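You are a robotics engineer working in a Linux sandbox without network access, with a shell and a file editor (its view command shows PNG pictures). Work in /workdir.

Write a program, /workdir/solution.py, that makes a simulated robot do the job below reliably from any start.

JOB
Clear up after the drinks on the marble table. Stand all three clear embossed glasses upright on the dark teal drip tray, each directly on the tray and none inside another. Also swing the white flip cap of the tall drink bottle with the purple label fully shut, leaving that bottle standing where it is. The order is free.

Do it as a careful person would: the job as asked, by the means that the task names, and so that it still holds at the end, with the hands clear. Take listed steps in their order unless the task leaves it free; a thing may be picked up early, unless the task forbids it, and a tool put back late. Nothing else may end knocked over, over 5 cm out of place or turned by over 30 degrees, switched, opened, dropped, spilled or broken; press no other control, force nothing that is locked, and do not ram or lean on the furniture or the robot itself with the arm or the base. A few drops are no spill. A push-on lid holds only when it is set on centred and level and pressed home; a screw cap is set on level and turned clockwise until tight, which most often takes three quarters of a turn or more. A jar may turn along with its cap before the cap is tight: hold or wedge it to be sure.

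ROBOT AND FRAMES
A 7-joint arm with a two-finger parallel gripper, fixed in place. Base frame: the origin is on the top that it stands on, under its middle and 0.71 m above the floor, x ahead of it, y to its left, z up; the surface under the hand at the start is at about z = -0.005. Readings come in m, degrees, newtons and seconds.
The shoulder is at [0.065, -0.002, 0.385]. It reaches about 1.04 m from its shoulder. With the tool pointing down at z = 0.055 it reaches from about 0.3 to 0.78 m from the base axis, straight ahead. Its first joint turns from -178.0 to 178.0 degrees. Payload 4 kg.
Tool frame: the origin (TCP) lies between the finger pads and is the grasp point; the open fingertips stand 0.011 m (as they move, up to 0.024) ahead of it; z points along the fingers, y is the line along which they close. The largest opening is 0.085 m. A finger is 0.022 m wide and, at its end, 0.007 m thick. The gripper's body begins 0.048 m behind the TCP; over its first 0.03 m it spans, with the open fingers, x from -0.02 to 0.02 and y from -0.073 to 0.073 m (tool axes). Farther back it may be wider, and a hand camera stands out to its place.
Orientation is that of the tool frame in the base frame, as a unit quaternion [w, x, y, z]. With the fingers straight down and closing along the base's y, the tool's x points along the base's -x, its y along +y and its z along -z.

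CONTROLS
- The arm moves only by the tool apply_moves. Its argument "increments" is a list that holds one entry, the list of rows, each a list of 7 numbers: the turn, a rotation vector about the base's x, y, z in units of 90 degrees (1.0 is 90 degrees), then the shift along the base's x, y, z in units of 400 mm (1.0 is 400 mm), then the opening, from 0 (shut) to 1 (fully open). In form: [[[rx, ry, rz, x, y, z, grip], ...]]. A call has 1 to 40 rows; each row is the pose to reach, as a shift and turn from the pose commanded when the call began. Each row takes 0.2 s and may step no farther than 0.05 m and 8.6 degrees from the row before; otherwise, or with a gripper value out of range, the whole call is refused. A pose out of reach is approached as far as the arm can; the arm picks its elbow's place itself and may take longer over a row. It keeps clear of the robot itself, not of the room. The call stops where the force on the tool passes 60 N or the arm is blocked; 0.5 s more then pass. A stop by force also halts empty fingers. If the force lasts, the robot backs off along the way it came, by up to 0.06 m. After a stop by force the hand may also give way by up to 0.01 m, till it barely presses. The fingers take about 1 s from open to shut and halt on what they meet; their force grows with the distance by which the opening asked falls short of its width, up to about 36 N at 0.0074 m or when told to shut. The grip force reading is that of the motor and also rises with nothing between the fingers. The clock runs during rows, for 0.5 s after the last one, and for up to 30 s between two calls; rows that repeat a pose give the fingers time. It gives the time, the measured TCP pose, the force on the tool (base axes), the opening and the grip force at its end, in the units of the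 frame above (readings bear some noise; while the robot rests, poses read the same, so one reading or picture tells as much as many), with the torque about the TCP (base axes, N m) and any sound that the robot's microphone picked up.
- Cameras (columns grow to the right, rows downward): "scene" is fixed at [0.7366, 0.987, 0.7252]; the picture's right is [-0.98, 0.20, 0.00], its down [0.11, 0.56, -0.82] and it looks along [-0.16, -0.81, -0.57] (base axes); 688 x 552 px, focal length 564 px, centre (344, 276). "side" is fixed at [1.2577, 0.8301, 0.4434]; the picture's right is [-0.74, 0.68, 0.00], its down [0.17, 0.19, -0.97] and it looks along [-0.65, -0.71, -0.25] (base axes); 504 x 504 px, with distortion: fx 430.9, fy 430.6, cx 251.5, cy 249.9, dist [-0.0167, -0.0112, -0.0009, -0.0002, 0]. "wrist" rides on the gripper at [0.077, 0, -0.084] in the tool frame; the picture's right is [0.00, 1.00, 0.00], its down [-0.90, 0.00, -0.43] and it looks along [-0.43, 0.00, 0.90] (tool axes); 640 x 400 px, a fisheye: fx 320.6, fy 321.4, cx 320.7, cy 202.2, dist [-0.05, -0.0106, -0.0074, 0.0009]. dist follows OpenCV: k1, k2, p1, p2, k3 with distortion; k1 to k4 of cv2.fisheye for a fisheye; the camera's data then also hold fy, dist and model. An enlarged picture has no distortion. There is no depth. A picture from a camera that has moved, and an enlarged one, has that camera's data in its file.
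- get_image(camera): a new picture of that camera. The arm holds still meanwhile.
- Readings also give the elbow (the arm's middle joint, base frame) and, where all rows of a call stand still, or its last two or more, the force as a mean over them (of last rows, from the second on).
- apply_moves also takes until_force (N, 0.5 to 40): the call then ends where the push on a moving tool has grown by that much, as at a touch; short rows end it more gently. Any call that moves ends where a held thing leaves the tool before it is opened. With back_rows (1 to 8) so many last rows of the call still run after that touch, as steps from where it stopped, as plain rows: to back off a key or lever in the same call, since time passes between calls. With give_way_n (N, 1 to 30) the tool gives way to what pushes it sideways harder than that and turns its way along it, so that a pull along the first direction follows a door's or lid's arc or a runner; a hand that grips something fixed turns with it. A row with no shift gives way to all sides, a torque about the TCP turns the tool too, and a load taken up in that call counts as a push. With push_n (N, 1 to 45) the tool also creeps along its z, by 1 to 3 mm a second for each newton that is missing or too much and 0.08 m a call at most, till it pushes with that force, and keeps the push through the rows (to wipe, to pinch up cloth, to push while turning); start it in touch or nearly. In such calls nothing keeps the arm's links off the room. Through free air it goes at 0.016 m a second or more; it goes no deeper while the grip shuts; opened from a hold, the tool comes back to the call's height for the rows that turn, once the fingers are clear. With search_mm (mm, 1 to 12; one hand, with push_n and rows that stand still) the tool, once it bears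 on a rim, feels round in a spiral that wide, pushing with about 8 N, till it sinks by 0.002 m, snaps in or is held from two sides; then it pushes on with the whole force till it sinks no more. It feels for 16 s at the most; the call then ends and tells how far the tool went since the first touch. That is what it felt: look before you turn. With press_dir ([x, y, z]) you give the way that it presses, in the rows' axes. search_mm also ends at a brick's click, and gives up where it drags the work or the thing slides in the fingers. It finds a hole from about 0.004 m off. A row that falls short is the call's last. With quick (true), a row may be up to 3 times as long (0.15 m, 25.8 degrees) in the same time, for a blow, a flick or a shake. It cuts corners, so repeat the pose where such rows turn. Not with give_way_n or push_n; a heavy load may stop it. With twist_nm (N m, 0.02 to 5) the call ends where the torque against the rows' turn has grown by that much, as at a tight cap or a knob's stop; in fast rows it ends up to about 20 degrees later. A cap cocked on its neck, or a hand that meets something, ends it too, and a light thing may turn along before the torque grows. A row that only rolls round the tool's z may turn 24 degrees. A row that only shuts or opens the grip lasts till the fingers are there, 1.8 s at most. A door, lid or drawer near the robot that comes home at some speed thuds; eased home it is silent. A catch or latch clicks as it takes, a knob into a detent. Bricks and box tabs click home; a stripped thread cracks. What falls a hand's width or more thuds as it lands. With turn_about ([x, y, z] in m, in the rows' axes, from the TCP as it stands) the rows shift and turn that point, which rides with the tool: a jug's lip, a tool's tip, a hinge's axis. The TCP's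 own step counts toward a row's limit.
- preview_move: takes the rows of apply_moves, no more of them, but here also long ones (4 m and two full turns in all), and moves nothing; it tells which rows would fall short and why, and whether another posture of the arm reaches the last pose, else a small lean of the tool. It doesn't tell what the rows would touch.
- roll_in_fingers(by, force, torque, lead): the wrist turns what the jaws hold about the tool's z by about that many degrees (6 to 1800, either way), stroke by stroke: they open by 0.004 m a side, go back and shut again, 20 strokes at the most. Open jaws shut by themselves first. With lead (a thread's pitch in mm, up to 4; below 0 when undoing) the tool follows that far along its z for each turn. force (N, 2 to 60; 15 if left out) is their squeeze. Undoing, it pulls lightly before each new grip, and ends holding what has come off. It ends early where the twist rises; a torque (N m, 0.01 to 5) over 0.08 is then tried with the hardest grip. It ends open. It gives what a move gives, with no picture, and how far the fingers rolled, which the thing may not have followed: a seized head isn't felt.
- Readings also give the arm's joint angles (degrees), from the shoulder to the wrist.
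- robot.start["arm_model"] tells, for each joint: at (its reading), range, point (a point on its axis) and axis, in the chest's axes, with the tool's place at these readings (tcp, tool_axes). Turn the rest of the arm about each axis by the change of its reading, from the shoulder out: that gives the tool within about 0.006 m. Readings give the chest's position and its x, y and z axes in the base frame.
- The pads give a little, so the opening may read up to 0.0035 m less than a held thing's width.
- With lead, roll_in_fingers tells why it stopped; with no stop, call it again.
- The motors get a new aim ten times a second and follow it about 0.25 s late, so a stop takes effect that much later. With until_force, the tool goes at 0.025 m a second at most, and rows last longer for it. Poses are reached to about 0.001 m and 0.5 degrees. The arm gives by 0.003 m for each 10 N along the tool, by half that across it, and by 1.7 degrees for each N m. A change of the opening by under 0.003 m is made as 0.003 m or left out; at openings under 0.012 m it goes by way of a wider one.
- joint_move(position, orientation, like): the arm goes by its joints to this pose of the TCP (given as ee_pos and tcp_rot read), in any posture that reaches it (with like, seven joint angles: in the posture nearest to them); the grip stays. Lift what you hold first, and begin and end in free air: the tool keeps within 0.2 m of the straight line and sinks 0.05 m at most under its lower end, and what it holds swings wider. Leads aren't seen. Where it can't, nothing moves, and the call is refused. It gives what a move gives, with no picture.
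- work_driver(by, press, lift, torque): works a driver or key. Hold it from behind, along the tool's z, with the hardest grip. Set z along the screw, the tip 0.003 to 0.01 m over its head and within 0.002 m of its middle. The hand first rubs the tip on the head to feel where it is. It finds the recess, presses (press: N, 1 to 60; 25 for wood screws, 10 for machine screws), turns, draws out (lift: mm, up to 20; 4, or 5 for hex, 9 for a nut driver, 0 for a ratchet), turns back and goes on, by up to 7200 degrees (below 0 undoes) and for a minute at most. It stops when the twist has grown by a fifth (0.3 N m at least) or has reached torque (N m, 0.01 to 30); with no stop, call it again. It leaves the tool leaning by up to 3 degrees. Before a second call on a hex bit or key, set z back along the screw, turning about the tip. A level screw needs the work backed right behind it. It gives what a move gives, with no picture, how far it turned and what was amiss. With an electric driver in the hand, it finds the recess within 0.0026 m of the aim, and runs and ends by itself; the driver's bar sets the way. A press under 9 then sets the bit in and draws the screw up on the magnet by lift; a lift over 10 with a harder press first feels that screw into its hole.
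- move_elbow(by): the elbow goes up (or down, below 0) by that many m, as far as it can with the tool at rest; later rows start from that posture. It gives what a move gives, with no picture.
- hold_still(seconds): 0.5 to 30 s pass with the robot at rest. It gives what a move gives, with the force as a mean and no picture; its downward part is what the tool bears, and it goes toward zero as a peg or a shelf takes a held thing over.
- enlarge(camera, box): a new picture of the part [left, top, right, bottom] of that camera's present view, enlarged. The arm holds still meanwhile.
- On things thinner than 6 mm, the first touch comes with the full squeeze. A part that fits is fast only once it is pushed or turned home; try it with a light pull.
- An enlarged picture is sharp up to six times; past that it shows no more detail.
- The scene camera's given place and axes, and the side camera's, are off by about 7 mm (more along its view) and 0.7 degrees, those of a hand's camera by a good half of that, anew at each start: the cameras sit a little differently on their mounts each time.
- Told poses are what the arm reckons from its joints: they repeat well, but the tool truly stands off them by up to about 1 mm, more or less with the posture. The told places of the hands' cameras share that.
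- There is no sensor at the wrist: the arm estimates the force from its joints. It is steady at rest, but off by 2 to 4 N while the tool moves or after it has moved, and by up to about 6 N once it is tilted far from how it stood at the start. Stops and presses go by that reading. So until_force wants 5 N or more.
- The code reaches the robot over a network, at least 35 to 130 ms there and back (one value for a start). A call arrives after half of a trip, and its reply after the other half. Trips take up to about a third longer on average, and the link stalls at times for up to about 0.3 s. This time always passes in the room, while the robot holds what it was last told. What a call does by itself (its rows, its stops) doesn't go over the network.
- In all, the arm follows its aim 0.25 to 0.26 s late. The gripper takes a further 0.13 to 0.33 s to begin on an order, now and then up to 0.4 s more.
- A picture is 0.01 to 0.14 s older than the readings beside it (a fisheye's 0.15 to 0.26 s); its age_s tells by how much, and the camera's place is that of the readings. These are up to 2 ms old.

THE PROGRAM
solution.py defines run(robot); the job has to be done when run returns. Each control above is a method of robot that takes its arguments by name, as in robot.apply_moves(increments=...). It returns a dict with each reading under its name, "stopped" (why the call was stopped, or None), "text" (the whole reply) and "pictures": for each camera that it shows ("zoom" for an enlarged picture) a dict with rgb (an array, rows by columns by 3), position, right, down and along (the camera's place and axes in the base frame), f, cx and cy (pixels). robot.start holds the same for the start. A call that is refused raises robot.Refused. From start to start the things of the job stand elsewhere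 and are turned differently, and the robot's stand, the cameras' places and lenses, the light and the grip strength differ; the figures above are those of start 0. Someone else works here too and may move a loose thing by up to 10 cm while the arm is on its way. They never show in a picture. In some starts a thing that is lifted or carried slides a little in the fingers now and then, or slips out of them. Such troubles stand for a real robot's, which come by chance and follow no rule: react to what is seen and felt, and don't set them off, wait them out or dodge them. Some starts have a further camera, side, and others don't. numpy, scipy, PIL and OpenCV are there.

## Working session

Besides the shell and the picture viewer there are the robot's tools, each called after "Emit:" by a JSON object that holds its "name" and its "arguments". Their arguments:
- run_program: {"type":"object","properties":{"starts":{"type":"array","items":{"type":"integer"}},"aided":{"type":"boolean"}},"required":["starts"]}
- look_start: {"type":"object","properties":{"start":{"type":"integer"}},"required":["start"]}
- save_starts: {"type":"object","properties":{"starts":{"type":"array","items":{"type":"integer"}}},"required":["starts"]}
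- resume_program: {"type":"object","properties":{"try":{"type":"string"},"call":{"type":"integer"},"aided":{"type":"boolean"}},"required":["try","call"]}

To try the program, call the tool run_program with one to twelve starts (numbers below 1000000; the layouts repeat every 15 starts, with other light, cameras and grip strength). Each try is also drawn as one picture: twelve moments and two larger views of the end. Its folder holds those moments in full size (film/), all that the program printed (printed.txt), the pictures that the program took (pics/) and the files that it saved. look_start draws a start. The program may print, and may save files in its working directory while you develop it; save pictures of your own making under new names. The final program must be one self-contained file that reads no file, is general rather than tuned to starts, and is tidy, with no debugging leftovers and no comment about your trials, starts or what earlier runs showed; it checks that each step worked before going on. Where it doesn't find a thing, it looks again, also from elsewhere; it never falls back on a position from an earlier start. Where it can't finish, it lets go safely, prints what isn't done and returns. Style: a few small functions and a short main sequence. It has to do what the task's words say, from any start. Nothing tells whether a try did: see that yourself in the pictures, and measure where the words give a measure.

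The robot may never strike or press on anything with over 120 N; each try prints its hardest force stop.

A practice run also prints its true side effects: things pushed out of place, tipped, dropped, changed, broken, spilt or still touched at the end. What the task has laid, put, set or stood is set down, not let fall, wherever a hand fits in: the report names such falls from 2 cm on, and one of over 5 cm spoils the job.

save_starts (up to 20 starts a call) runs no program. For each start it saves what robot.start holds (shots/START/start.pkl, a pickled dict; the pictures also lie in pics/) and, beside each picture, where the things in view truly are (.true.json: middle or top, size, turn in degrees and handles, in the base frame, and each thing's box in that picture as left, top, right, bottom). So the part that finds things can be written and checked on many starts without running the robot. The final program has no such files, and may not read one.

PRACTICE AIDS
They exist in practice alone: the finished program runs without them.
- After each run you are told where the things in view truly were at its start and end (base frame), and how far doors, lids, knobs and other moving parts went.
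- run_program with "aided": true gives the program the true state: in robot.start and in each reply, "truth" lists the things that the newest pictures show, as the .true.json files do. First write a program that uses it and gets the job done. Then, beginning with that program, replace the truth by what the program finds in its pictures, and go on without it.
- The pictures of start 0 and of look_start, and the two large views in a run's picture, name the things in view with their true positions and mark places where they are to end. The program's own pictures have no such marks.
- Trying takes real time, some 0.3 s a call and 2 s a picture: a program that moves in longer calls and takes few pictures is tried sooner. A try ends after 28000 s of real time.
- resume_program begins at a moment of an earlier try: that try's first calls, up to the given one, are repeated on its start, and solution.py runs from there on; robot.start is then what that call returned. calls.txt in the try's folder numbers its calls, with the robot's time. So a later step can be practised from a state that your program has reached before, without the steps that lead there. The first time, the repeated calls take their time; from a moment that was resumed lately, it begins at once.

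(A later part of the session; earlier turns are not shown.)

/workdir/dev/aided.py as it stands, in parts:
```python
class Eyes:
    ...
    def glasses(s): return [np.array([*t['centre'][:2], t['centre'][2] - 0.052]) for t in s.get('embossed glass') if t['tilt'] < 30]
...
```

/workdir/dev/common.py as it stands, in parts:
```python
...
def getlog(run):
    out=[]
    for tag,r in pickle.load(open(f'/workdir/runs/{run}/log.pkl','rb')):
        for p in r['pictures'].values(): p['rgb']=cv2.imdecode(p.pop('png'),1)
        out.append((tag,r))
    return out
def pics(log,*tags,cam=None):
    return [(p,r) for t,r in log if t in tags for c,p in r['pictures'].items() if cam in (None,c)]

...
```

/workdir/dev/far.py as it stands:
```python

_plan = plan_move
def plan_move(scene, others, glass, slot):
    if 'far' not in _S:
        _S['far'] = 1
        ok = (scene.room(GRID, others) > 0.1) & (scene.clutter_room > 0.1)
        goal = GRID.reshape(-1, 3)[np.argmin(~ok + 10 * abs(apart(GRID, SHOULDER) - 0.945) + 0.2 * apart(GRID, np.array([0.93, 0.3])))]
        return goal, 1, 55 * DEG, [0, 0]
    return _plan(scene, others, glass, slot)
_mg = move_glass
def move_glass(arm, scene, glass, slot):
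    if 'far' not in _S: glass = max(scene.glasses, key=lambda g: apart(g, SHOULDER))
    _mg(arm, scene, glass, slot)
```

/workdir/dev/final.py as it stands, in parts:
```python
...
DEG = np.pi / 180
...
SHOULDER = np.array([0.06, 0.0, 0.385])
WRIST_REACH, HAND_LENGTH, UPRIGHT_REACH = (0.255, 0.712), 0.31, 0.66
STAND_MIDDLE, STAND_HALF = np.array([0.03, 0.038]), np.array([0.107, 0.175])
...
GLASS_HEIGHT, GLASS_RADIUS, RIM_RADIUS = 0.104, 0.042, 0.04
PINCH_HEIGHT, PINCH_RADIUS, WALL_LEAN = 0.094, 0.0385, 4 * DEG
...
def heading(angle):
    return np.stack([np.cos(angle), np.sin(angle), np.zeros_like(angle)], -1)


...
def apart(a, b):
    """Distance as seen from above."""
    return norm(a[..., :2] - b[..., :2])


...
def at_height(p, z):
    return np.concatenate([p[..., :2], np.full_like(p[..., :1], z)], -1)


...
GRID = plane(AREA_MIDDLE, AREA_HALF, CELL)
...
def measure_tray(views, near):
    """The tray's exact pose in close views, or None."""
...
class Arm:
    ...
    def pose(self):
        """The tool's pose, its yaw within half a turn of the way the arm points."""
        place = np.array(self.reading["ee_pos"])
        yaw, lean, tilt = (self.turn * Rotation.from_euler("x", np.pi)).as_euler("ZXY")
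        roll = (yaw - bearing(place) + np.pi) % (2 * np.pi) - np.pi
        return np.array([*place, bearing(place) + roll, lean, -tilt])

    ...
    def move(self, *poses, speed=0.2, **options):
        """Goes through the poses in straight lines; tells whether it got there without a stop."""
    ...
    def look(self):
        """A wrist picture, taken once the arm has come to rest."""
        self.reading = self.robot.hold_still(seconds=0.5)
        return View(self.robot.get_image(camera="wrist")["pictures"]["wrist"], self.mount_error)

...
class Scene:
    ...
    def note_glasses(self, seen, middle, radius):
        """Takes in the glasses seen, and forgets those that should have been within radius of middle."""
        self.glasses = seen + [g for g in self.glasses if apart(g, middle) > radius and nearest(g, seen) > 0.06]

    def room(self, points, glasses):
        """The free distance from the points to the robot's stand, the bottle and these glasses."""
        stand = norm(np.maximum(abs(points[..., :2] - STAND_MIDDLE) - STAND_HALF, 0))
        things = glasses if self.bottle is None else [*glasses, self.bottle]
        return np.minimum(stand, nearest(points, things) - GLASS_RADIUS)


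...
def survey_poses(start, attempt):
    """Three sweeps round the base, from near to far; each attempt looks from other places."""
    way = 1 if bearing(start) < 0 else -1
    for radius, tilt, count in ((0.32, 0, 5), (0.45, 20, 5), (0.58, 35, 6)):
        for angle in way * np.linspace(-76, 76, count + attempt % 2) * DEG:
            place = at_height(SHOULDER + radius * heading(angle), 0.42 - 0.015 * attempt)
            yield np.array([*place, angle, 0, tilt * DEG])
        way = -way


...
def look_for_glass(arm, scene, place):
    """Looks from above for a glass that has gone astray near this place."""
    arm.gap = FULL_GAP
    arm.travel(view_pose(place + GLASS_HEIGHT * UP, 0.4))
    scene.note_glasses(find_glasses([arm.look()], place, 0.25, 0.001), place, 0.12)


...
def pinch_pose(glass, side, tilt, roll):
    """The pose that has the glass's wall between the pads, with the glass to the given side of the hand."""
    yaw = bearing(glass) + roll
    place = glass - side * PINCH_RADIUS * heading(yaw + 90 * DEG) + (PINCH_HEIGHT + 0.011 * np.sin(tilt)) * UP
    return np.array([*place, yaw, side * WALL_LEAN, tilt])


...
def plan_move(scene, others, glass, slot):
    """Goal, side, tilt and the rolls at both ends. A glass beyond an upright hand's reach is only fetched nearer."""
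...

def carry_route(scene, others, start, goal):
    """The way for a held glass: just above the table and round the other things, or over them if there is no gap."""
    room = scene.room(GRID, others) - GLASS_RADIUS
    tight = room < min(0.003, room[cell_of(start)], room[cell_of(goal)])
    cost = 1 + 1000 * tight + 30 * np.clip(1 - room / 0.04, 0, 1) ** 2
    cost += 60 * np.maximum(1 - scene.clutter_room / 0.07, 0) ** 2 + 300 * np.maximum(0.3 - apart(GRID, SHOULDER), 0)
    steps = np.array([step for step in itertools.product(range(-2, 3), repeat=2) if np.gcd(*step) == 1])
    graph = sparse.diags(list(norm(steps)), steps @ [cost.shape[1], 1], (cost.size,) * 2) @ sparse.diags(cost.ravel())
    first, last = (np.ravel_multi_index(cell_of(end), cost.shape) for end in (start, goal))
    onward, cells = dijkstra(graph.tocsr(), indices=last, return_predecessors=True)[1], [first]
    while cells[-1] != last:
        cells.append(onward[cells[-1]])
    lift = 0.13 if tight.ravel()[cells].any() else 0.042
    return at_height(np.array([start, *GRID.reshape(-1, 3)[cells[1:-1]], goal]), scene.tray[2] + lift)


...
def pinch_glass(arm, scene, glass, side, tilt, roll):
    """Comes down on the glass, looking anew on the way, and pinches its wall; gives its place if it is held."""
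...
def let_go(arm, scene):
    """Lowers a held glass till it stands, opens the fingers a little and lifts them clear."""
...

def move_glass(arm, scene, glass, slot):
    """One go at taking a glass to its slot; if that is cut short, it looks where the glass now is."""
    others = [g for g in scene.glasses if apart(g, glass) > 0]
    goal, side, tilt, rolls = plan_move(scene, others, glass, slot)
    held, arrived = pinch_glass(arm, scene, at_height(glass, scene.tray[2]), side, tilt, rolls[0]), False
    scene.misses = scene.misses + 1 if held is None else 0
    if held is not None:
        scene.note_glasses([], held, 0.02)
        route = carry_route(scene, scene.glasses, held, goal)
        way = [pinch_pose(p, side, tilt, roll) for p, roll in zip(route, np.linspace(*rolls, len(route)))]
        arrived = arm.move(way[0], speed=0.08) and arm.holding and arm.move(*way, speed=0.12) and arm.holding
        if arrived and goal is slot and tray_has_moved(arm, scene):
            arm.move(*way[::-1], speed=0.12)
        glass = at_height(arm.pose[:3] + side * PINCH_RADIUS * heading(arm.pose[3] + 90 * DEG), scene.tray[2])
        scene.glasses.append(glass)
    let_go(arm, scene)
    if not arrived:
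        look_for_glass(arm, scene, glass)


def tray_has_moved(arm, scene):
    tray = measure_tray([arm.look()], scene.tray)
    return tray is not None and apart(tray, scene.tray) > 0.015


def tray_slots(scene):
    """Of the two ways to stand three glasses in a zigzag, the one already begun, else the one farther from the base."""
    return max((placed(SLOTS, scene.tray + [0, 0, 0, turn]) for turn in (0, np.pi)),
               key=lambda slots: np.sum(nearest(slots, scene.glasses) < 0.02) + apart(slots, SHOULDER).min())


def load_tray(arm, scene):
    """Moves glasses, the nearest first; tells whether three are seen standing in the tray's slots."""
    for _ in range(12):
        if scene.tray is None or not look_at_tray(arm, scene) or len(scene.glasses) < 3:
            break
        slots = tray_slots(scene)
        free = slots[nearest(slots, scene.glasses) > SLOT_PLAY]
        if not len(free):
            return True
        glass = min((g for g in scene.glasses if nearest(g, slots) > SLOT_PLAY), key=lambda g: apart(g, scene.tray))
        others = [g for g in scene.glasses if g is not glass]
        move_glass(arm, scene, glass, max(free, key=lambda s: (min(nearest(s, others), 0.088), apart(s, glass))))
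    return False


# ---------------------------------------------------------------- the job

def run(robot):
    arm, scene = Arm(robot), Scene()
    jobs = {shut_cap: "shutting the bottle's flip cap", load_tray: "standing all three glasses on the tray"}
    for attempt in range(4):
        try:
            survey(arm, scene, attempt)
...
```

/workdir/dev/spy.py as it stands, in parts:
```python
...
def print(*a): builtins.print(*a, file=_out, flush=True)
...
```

```bash
cd /workdir/runs; for r in 011_start36 010_start2 009_start21 011_start38; do grep -E 'gap 0.00(6|7|8|9)' $r/trace.txt | head -3 | cut -c1-150; done; grep -h -m1 'stops so far: 1' 00[67]*/trace.txt | cut -c1-240; grep -E 'gap 0.00(6|7|8|9)' 018_start606/trace.txt | cut -c1-175 | sed -n '1,4p;17,24p'
```

```text
   177.1 [0.8313, 0.4602, 0.0956] F [3.1, -0.5, 3.8] gap 0.0089 [31, 78, 8, 44, -41, 17, 34] g2[0.813, 0.494, 0.048, 2]
   178.3 [0.8312, 0.4596, 0.1402] F [3.6, 0.9, -1.5] gap 0.0089 [32, 73, 11, 45, -40, 20, 31] g2[0.813, 0.493, 0.092, 2]
   181.8 [0.6354, 0.3228, 0.1382] F [4.0, -0.6, -0.7] gap 0.0089 [3, 58, -35, 106, -27, -26, 48] g2[0.617, 0.357, 0.09, 2]
   196.3 [0.8881, 0.1745, 0.098] F [-3.7, -0.1, -0.8] gap 0.0084 [9, 72, -6, 50, 8, 23, 5] g2[0.903, 0.14, 0.051, 1]
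   197.6 [0.8868, 0.1738, 0.1398] F [-2.1, 0.2, -1.9] gap 0.0084 [9, 68, -7, 50, 8, 27, 6] g2[0.902, 0.139, 0.093, 2]
   200.8 [0.692, 0.1976, 0.1411] F [-2.1, -0.2, -0.8] gap 0.0084 [28, 50, 12, 99, 3, -2, -11] g2[0.704, 0.161, 0.095, 2]
   120.7 [0.8318, 0.4599, 0.1001] F [0.7, -0.6, 2.1] gap 0.0092 [26, 78, -7, 43, -6, 15, 11] g2[0.813, 0.494, 0.051, 2]
   122.1 [0.8324, 0.46, 0.1431] F [3.1, 0.5, -0.7] gap 0.0092 [26, 73, -7, 44, -6, 18, 11] g2[0.814, 0.494, 0.095, 2]
   125.1 [0.635, 0.3231, 0.1429] F [2.3, -1.7, 0.3] gap 0.0092 [14, 52, -18, 107, -4, -22, 16] g2[0.617, 0.357, 0.095, 2]
   158.4 [0.8518, 0.2291, 0.093] F [-0.5, -0.8, 0.7] gap 0.0068 [15, 74, -3, 40, 5, 41, 6] g2[0.871, 0.193, 0.045, 2]
   160.4 [0.8525, 0.2292, 0.1364] F [-0.1, 0.9, -2.5] gap 0.0068 [15, 71, -3, 39, 4, 45, 6] g2[0.871, 0.194, 0.088, 2]
   163.2 [0.6845, 0.2129, 0.1344] F [1.0, -1.4, -1.4] gap 0.0068 [26, 51, 7, 88, 5, 17, -10] g2[0.698, 0.175, 0.087, 2]
   49.6 [0.9826, 0.0106, 0.2418] F [-1.7, -0.7, 2.3] gap 0.0 [9, 71, 17, 33, 4, 32, -28] cap[0.977, -0.008, 0.201, 6.0] stops so far: 1 stopped in row 4: the arm was blocked; the commanded pose is now the measured one
   47.9 [0.9892, -0.0796, 0.2333] F [-0.7, 0.4, 2.6] gap 0.0 [7, 74, 23, 33, 10, 29, -43] cap[0.982, -0.101, 0.195, -0.0] heard: click stops so far: 1 stopped in row 4: the arm was blocked; the commanded pose is now the measured one
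   48.8 [0.9881, 0.0163, 0.2336] F [2.2, -0.7, 2.0] gap 0.0 [6, 71, 8, 33, 8, 30, -21] cap[0.983, -0.002, 0.193, 5.9] stops so far: 1 stopped in row 4: the arm was blocked; the commanded pose is now the measured one
   51.6 [0.9781, 0.0042, 0.2413] F [-2.9, -0.3, 3.7] gap 0.0 [9, 70, 16, 36, 4, 30, -27] cap[0.972, -0.014, 0.2, 6.0] stops so far: 1 stopped in row 10: the arm was blocked; the commanded pose is now the measured one
   126.5 [0.8315, 0.4592, 0.101] F [1.1, -0.3, 0.5] gap 0.0095 [23, 77, -14, 54, -1, -5, 13] g2[0.814, 0.494, 0.051, 2]
   127.8 [0.8307, 0.4604, 0.1409] F [0.3, 0.6, -6.7] gap 0.0095 [23, 73, -13, 56, -2, -3, 12] g2[0.814, 0.496, 0.09, 2]
   129.6 [0.8095, 0.5755, 0.1418] F [0.6, 0.7, -4.2] gap 0.0095 [33, 80, -11, 38, -2, 8, 11] g2[0.789, 0.608, 0.091, 2]
   133.6 [0.8104, 0.5752, 0.1012] F [1.0, 1.2, -1.8] gap 0.0095 [32, 84, -12, 35, -2, 6, 12] g2[0.789, 0.608, 0.051, 2] stopped in row 17: the force on the tool changed by as 
   302.8 [0.8079, 0.5765, 0.1022] F [0.4, 1.7, -1.3] gap 0.0092 [33, 84, -9, 33, -6, 10, 13] g2[0.785, 0.608, 0.051, 2] stops so far: 2 stopped in row 6: the force on the tool
   325.6 [0.807, 0.5756, 0.1013] F [-0.3, -0.5, -0.2] gap 0.0092 [32, 84, -12, 36, -5, 6, 15] g2[0.785, 0.608, 0.05, 2] stops so far: 2
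   327.0 [0.8084, 0.5767, 0.1493] F [-0.2, 0.6, -2.2] gap 0.0092 [33, 79, -10, 39, -5, 8, 13] g2[0.787, 0.61, 0.099, 2] stops so far: 2
   330.3 [0.6017, 0.3742, 0.1364] F [-0.6, 2.2, -3.7] gap 0.0092 [16, 58, -20, 112, 1, -41, 16] g2[0.581, 0.407, 0.086, 2] stops so far: 2
   333.9 [0.6018, 0.3742, 0.1009] F [-1.0, 1.2, -3.4] gap 0.0092 [16, 63, -20, 111, 3, -45, 16] g2[0.581, 0.408, 0.051, 2] stops so far: 2 stopped in row 15: the force on the 
```

```bash
cd /workdir/dev; sed -i 's/arm.move(way\[0\], speed=0.08)/arm.move(way[0], speed=0.03)/' final.py; cat final.py spy.py tail.py far.py > ../solution.py
```

```text
(no output)
```

Emit:
{"name": "run_program", "arguments": {"starts": [632,606], "aided": true}}

```text
start 632: the program ran to its end; ended at 609 s after 430 calls; force stops 0; side effects: none; picture: runs/019_start632/film.png
truly, at the start (base frame, m): embossed glass middle [0.57, 0.441, 0.049], turned 130.0 degrees; drip tray middle [0.332, 0.202, 0.004], turned 176.0 degrees; embossed glass middle [0.768, 0.217, 0.049], turned 122.0 degrees; embossed glass middle [0.902, 0.138, 0.049], turned -122.0 degrees; bottle flip cap middle [0.953, -0.031, 0.207], turned to 128.0 degrees (shut 0.0, open 150.0); tea box flap middle [0.482, -0.324, 0.275], turned to 79.9 degrees (shut 0.0, open 160.0)
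truly, at the end (base frame, m): embossed glass middle [0.257, 0.239, 0.052], turned 141.0 degrees; drip tray middle [0.332, 0.202, 0.004], turned 176.0 degrees; embossed glass middle [0.331, 0.176, 0.052], turned -162.0 degrees; embossed glass middle [0.882, 0.505, 0.049], turned -152.0 degrees; bottle flip cap middle [0.981, 0.0, 0.208], turned to -0.0 degrees (shut 0.0, open 150.0)
truly, parts that move: bottle flip cap turns from 0 (shut) to 150 (open) degrees: 128 at the start, -0 to 128 on the way, -0 at the end; tea box flap turns from 0 (shut) to 160 (open) degrees: 79.9 at the start, 79.9 to 79.9 on the way, 79.9 at the end

start 606: the program ran to its end; ended at 289 s after 190 calls; force stops 0; side effects: none; picture: runs/019_start606/film.png
truly, at the start (base frame, m): embossed glass middle [0.675, 0.226, 0.05], turned 5.0 degrees; drip tray middle [0.356, 0.178, 0.005], turned -128.0 degrees; embossed glass middle [0.702, 0.382, 0.05], turned 126.0 degrees; embossed glass middle [0.811, 0.493, 0.05], turned -72.0 degrees; bottle flip cap middle [0.96, -0.022, 0.208], turned to 128.0 degrees (shut 0.0, open 150.0)
truly, at the end (base frame, m): embossed glass middle [0.331, 0.101, 0.053], turned 17.0 degrees; drip tray middle [0.356, 0.178, 0.005], turned -128.0 degrees; embossed glass middle [0.331, 0.196, 0.053], turned 70.0 degrees; embossed glass middle [0.425, 0.22, 0.053], turned -96.0 degrees; bottle flip cap middle [0.986, 0.01, 0.209], turned to -0.0 degrees (shut 0.0, open 150.0)
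truly, parts that move: bottle flip cap turns from 0 (shut) to 150 (open) degrees: 128 at the start, -0 to 128 on the way, -0 at the end; tea box flap turns from 0 (shut) to 160 (open) degrees: 79.9 at the start, 79.9 to 79.9 on the way, 79.9 at the end
```

```bash
cd /workdir; python3 dev/agg.py 019 | cut -c1-300 | head -2; cd runs; for r in 019*; do grep -E 'gap 0.00(6|7|8|9)' $r/trace.txt | cut -c1-195 | sed -n '5,8p'; done
```

```text
019_start606 ScPpc TGl TGml TGml TGl? TGl TGml T presses 1 maxtilt 3 oor 0 ['s2', 's1', 's1', 's1', 's3', 's0']
019_start632 ScPpc TGl TGml TGml TGl? TGl? TGl? TGl? TGl? TGl? TG !Interrupted: a pose is out of reachlS TS TS T !Not done: standing all three glasses on the tray presses 1 maxtilt 3 oor 2 ['s2', 's1', 's1', 's2', 'NOSTOP3', 's1', 's2', 's3', 'NOSTOP3', 's3']
   214.5 [0.8154, 0.5832, 0.1015] F [0.3, -1.2, 1.7] gap 0.0095 [33, 86, -12, 30, -3, 10, 12] g2[0.795, 0.617, 0.051, 2]
   217.1 [0.8061, 0.5803, 0.106] F [1.2, 0.0, -3.1] gap 0.0095 [34, 84, -10, 33, -3, 11, 11] g2[0.784, 0.612, 0.055, 1] stops so far: 1 stopped in row 7: the arm was blocked; the commanded pose i
   218.8 [0.8066, 0.5805, 0.1011] F [1.8, 1.3, -1.9] gap 0.0095 [34, 85, -10, 33, -3, 10, 11] g2[0.784, 0.613, 0.05, 1] stops so far: 1 stopped in row 6: the force on the tool changed by as much 
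   243.5 [0.8079, 0.582, 0.1019] F [-0.5, -0.3, 2.1] gap 0.0083 [33, 85, -12, 34, -1, 8, 11] g2[0.787, 0.615, 0.051, 2] stops so far: 1
   218.9 [0.8828, 0.463, 0.1083] F [-3.3, 3.0, -6.2] gap 0.0084 [24, 84, -15, 34, 9, 10, 3] g2[0.867, 0.498, 0.058, 2] stops so far: 1 stopped in row 7: the arm was blocked; the commanded pose is
   221.0 [0.8844, 0.4634, 0.1003] F [-3.3, 2.6, -3.3] gap 0.0084 [24, 85, -15, 33, 10, 9, 3] g2[0.869, 0.498, 0.05, 2] stops so far: 1 stopped in row 8: the force on the tool changed by as much a
   243.4 [0.8891, 0.466, 0.0999] F [-1.9, 0.8, -2.9] gap 0.0093 [24, 86, -16, 31, 10, 9, 4] g2[0.874, 0.501, 0.05, 2] stops so far: 1
   245.4 [0.8845, 0.4645, 0.1237] F [-1.5, 1.4, -7.0] gap 0.0093 [23, 82, -16, 35, 9, 9, 3] g2[0.869, 0.499, 0.074, 2] stops so far: 1
```

```bash
cd /workdir/runs; grep -B7 -A3 'Interrupted' 019_start632/trace.txt | sed 's/np.float64//g' | cut -c1-250; awk '/Interrupted/{p=1} p' 019_start632/trace.txt | grep find_glasses | head -3;  grep -E 'gap 0.00(6|7|8|9)' 019_start632/trace.txt | cut -c1-150 | sed -n '9,22p'; cd ../dev; python3 - <<'E'
from common import *
ims=[p['rgb'] for p,r in pics(getlog('019_start632'),'pinch_glass')[-2:]]
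cv2.imwrite('m.jpg',np.hstack(ims)[...,::-1])
E
```

```text
   375.2 [0.3383, 0.2084, 0.3224] F [-0.5, 0.7, -1.8] gap 0.0852 [28, 12, -10, 110, 2, 58, -2] stops so far: 3
> fit (array([ 0.332,  0.204, -0.004,  3.078]), np.float32(1.4833322)) 0.1s
> measure_tray (array([ 0.332,  0.204, -0.004,  3.078]), [array([ 0.301,  1.937, -1.025])]) 0.2s
> find_glasses [0.33  0.176] s=0.84 e=0.7 | [0.254 0.24 ] s=0.72 e=2.9 0.2s
> plan_move (array([ 0.41 ,  0.229, -0.004]), 1, (0.0), [0, (0.0)]) 0.0s
== pinch_glass
   379.2 [0.6538, 0.3747, 0.2949] F [-2.0, -0.4, -0.7] gap 0.0324 [31, 72, -4, 2, 1, 106, 2] out of reach, approached as far as the arm can: row 10 (row 10: joint 4 at its end (1 is at the shoulder); sho stops so far: 3
Interrupted: a pose is out of reach
== let_go
   380.0 [0.6538, 0.3746, 0.2953] F [-1.9, -0.4, -0.9] gap 0.0324 [31, 72, -4, 2, 1, 106, 2] stops so far: 3
   380.9 [0.6522, 0.3739, 0.3047] F [-0.1, 0.3, -0.6] gap 0.0324 [31, 71, -4, 2, 2, 107, 2] out of reach, approached as far as the arm can: row 1 (row 1: joint 4 at its end (1 is at the shoulder); short stops so far: 3
> find_glasses [0.332 0.178] s=0.66 e=2.2 | [0.256 0.244] s=0.61 e=5.1 3.5s
> find_glasses [0.33  0.176] s=0.82 e=1.0 | [0.255 0.24 ] s=0.72 e=2.3 0.2s
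> find_glasses [0.332 0.178] s=0.67 e=2.2 | [0.256 0.242] s=0.65 e=3.2 3.0s
   249.3 [0.8883, 0.4663, 0.1001] F [-0.8, 2.6, -4.6] gap 0.0093 [24, 86, -16, 32, 10, 8, 4] g2[0.873, 0.501, 0.05, 3] stops so far: 1
   273.3 [0.8912, 0.4649, 0.1001] F [-2.6, -0.6, 0.8] gap 0.0096 [33, 85, 8, 32, 8, 9, -25] g2[0.882, 0.502, 0.05, 2] stops so far: 1
   275.9 [0.884, 0.4612, 0.1052] F [-1.9, 1.5, -5.0] gap 0.0096 [33, 83, 8, 34, 9, 11, -24] g2[0.874, 0.497, 0.055, 1] stops so far: 2 stopped in row 
   277.3 [0.8838, 0.4609, 0.0997] F [-2.7, 1.3, -2.2] gap 0.0096 [33, 84, 8, 34, 8, 10, -24] g2[0.874, 0.497, 0.049, 1] stops so far: 2 stopped in row
   299.5 [0.8926, 0.4634, 0.1004] F [-0.4, 0.4, -0.9] gap 0.0084 [24, 86, -14, 30, 7, 10, 5] g2[0.877, 0.498, 0.05, 2] stops so far: 2
   302.0 [0.8828, 0.4612, 0.1077] F [-1.9, 2.5, -4.8] gap 0.0081 [24, 84, -15, 34, 7, 10, 6] g2[0.866, 0.496, 0.057, 2] stops so far: 3 stopped in row
   304.0 [0.8848, 0.4616, 0.1002] F [-1.4, 2.3, -2.2] gap 0.0081 [24, 85, -15, 33, 7, 9, 6] g2[0.868, 0.496, 0.05, 2] stops so far: 3 stopped in row 7
   326.9 [0.8874, 0.4653, 0.0999] F [-1.4, 0.3, -0.9] gap 0.0093 [24, 86, -15, 32, 7, 9, 5] g2[0.872, 0.5, 0.05, 2] stops so far: 3
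   329.0 [0.8852, 0.4652, 0.1293] F [-1.4, 2.5, -7.6] gap 0.0093 [24, 82, -14, 35, 7, 10, 4] g2[0.87, 0.5, 0.08, 2] stops so far: 3
   332.7 [0.8877, 0.4656, 0.1] F [-1.1, 1.1, -3.4] gap 0.0093 [24, 86, -15, 33, 7, 8, 5] g2[0.873, 0.501, 0.05, 3] stops so far: 3 stopped in row 15: 
   356.5 [0.8876, 0.4651, 0.1002] F [-2.8, 2.1, -1.8] gap 0.0087 [34, 85, 10, 33, 5, 8, -23] g2[0.878, 0.502, 0.05, 2] stops so far: 3
   358.8 [0.8846, 0.464, 0.1214] F [-2.5, 2.6, -6.2] gap 0.0084 [34, 82, 10, 36, 5, 9, -23] g2[0.875, 0.501, 0.071, 2] stops so far: 3
   362.7 [0.8889, 0.4675, 0.1048] F [-1.5, 0.8, -6.3] gap 0.0084 [34, 84, 11, 33, 5, 8, -24] g2[0.88, 0.505, 0.055, 3] stops so far: 3
   364.2 [0.8894, 0.4676, 0.1002] F [-1.2, 0.5, -3.6] gap 0.0084 [34, 85, 11, 32, 5, 8, -24] g2[0.88, 0.505, 0.05, 3] stops so far: 3 stopped in row 5
```

View /workdir/runs/019_start632/film.png

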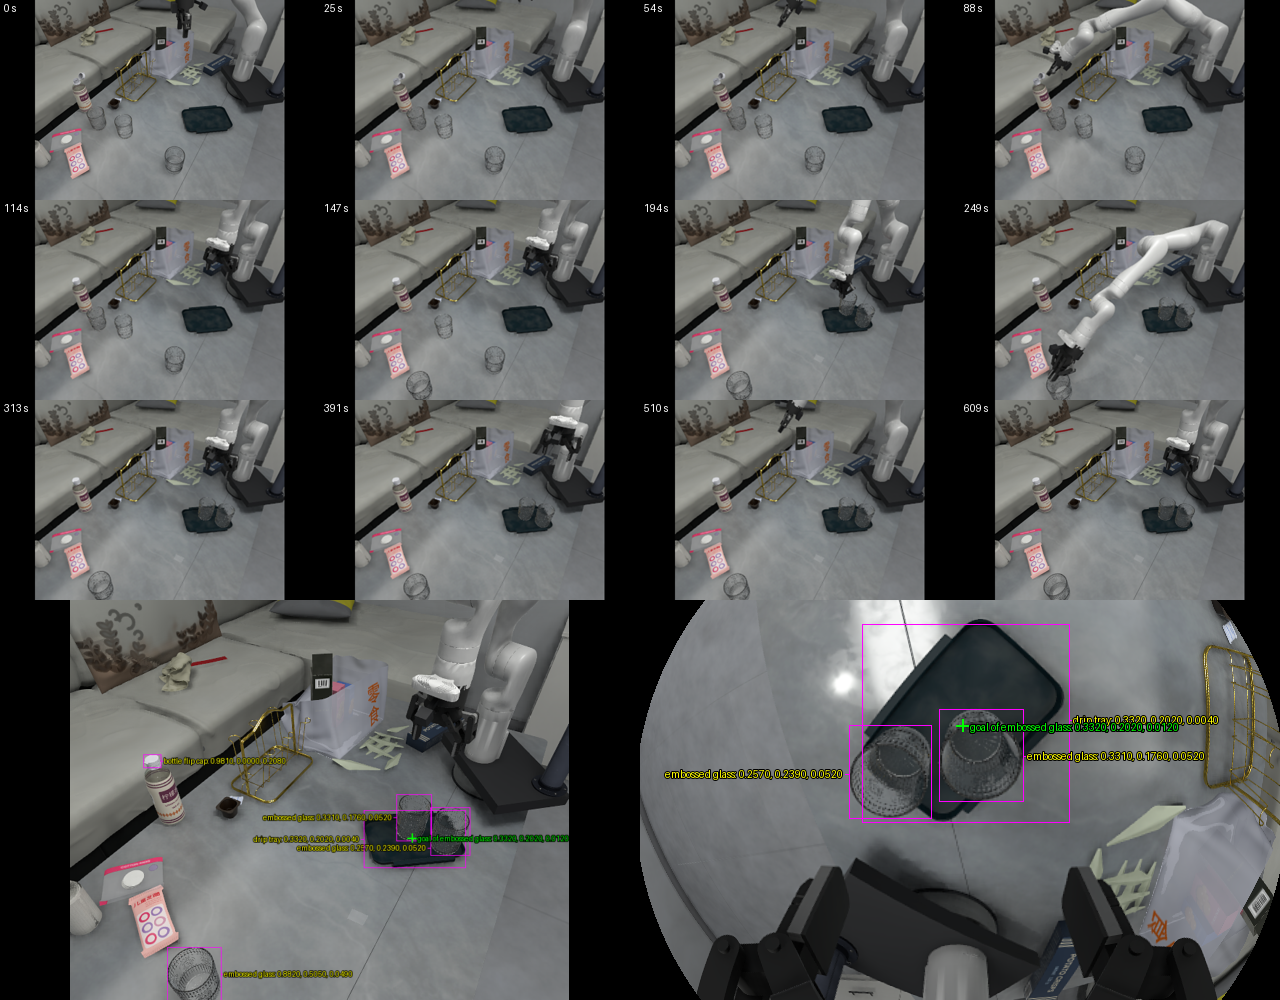

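```bash
cd /workdir/dev; python3 - <<'E'
s=open('final.py').read()
def rep(a,b):
    global s
    assert s.count(a)==1,a
    s=s.replace(a,b)
a=s.index('def move_glass'); b=s.index('def tray_slots')
s=s[:a]+'''def tray_has_moved(arm, scene):
    tray = measure_tray([arm.look()], scene.tray)
    return tray is not None and apart(tray, scene.tray) > 0.015


def carry(arm, way):
    """Lifts the held glass and takes it along the way; tells whether it got there still held."""
    # At full stretch the arm stalls when it lifts straight up, so there it draws the glass inward as well.
    lifted, *onward = way[8:] if apart(way[0], SHOULDER) > FULL_STRETCH else way
    return arm.move(lifted, speed=0.08) and arm.holding and arm.move(*onward, speed=0.12) and arm.holding


def move_glass(arm, scene, glass, slot):
    """One go at taking a glass to its slot; if that is cut short, it looks where the glass now is."""
    others = [g for g in scene.glasses if g is not glass]
    goal, side, tilt, rolls = plan_move(scene, others, glass, slot)
    held, arrived = pinch_glass(arm, scene, at_height(glass, scene.tray[2]), side, tilt, rolls[0]), False
    scene.misses = scene.misses + 1 if held is None else 0
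    if held is not None:
        scene.note_glasses([], held, 0.02)
        route = carry_route(scene, held, goal)
        way = [pinch_pose(p, side, tilt, roll) for p, roll in zip(route, np.linspace(*rolls, len(route)))]
        arrived = carry(arm, way)
        if arrived and goal is slot and tray_has_moved(arm, scene):
            arm.move(*way[::-1], speed=0.12)
        glass = at_height(arm.pose[:3] + side * PINCH_RADIUS * heading(arm.pose[3] + 90 * DEG), scene.tray[2])
        scene.glasses.append(glass)
    let_go(arm, scene)
    if not arrived:
        look_for_glass(arm, scene, glass)


'''+s[b:]
rep('def carry_route(scene, others, start, goal):','def carry_route(scene, start, goal):')
rep('    room = scene.room(GRID, others) - GLASS_RADIUS','    room = scene.room(GRID, scene.glasses) - GLASS_RADIUS')
rep('''WRIST_REACH, HAND_LENGTH, UPRIGHT_REACH = (0.255, 0.712), 0.31, 0.66''','''WRIST_REACH, HAND_LENGTH = (0.255, 0.712), 0.31
UPRIGHT_REACH, FULL_STRETCH = 0.66, 0.88''')
rep('''each attempt looks from other places."""''','''each attempt looks from places farther out."""''')
rep('''SHOULDER + radius * heading(angle), 0.42 - 0.015 * attempt)''','''SHOULDER + radius * (1 + 0.08 * attempt) * heading(angle), 0.42)''')
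open('final.py','w').write(s)
E
cat final.py spy.py tail.py far.py > ../solution.py
```

```text
(no output)
```

Emit:
{"name": "run_program", "arguments": {"starts": [632,606], "aided": true}}

```text
start 632: the program ran to its end; ended at 256 s after 171 calls; force stops 0; side effects: none; picture: runs/020_start632/film.png
truly, at the start (base frame, m): embossed glass middle [0.57, 0.441, 0.049], turned 130.0 degrees; drip tray middle [0.332, 0.202, 0.004], turned 176.0 degrees; embossed glass middle [0.768, 0.217, 0.049], turned 122.0 degrees; embossed glass middle [0.902, 0.138, 0.049], turned -122.0 degrees; bottle flip cap middle [0.953, -0.031, 0.207], turned to 128.0 degrees (shut 0.0, open 150.0); tea box flap middle [0.482, -0.324, 0.275], turned to 79.9 degrees (shut 0.0, open 160.0)
truly, at the end (base frame, m): embossed glass middle [0.258, 0.239, 0.052], turned 140.0 degrees; drip tray middle [0.332, 0.202, 0.004], turned 176.0 degrees; embossed glass middle [0.331, 0.175, 0.052], turned -163.0 degrees; embossed glass middle [0.41, 0.229, 0.052], turned -117.0 degrees; bottle flip cap middle [0.981, 0.0, 0.208], turned to -0.0 degrees (shut 0.0, open 150.0)
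truly, parts that move: bottle flip cap turns from 0 (shut) to 150 (open) degrees: 128 at the start, -0 to 128 on the way, -0 at the end; tea box flap turns from 0 (shut) to 160 (open) degrees: 79.9 at the start, 79.9 to 79.9 on the way, 79.9 at the end

start 606: the program ran to its end; ended at 254 s after 171 calls; force stops 0; side effects: none; picture: runs/020_start606/film.png
truly, at the start (base frame, m): embossed glass middle [0.675, 0.226, 0.05], turned 5.0 degrees; drip tray middle [0.356, 0.178, 0.005], turned -128.0 degrees; embossed glass middle [0.702, 0.382, 0.05], turned 126.0 degrees; embossed glass middle [0.811, 0.493, 0.05], turned -72.0 degrees; bottle flip cap middle [0.96, -0.022, 0.208], turned to 128.0 degrees (shut 0.0, open 150.0)
truly, at the end (base frame, m): embossed glass middle [0.332, 0.102, 0.053], turned 17.0 degrees; drip tray middle [0.356, 0.178, 0.005], turned -128.0 degrees; embossed glass middle [0.333, 0.197, 0.053], turned 72.0 degrees; embossed glass middle [0.426, 0.221, 0.053], turned -91.0 degrees; bottle flip cap middle [0.986, 0.01, 0.209], turned to -0.0 degrees (shut 0.0, open 150.0)
truly, parts that move: bottle flip cap turns from 0 (shut) to 150 (open) degrees: 128 at the start, -0 to 128 on the way, -0 at the end; tea box flap turns from 0 (shut) to 160 (open) degrees: 79.9 at the start, 79.9 to 79.9 on the way, 79.9 at the end
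```

```bash
cd /workdir; python3 dev/agg.py 020 | cut -c1-300 | head -3; cd runs; for r in 020*; do grep -E 'gap 0.00(6|7|8|9)' $r/trace.txt | cut -c1-195 | sed -n '5,8p'; done
```

```text
020_start606 ScPpc TGl TGml TGml TGl TGml T presses 1 maxtilt 3 oor 0 ['s2', 's1', 's1', 's3', 's1']
020_start632 ScPpc TGl TGml TGml TGl TGml T presses 1 maxtilt 3 oor 0 ['s3', 's1', 's1', 's2', 's1']
survey 6 min s [(0.55, 1.4, '020_start606'), (0.6, 2.8, '020_start632'), (0.65, 2.8, '020_start606')] max e [(0.72, 3.6, '020_start632'), (0.76, 3.0, '020_start632')] BAD []
   212.7 [0.7739, 0.5097, 0.1423] F [0.4, 1.7, -3.6] gap 0.0092 [27, 71, -14, 63, -2, -7, 14] g2[0.755, 0.544, 0.092, 3]
   215.3 [0.6025, 0.3737, 0.142] F [2.3, 0.5, -5.1] gap 0.0092 [16, 58, -20, 113, 2, -42, 16] g2[0.584, 0.408, 0.092, 3]
   219.2 [0.6036, 0.3742, 0.1012] F [1.0, 0.4, -3.9] gap 0.0092 [17, 64, -19, 111, 3, -45, 16] g2[0.585, 0.408, 0.051, 3] stopped in row 17: the force on the tool changed by as much as was asked;
   217.6 [0.8299, 0.4215, 0.1404] F [-0.5, 0.6, -6.5] gap 0.0081 [21, 70, -12, 63, 9, -7, 0] g2[0.815, 0.457, 0.09, 3]
   220.2 [0.6447, 0.3072, 0.1411] F [-2.0, 3.6, -6.6] gap 0.0081 [18, 56, -9, 113, 7, -42, 2] g2[0.63, 0.343, 0.091, 2]
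   224.0 [0.6448, 0.3077, 0.1004] F [-3.2, 2.4, -4.2] gap 0.0081 [18, 61, -8, 111, 7, -46, 3] g2[0.63, 0.343, 0.05, 2] stopped in row 16: the force on the tool changed by as much as was asked; th
```

```bash
cd /workdir/dev; cat > att.py <<'E'

_sv = survey
def survey(arm, scene, attempt):
    k = (attempt + 1 + int(arm.robot.start['ee_pos'][0] * 1e4) % 3) % 4
    print('== a%d' % k); return _sv(arm, scene, k)
E
cat final.py spy.py tail.py att.py > ../solution.py
```

```text
(no output)
```

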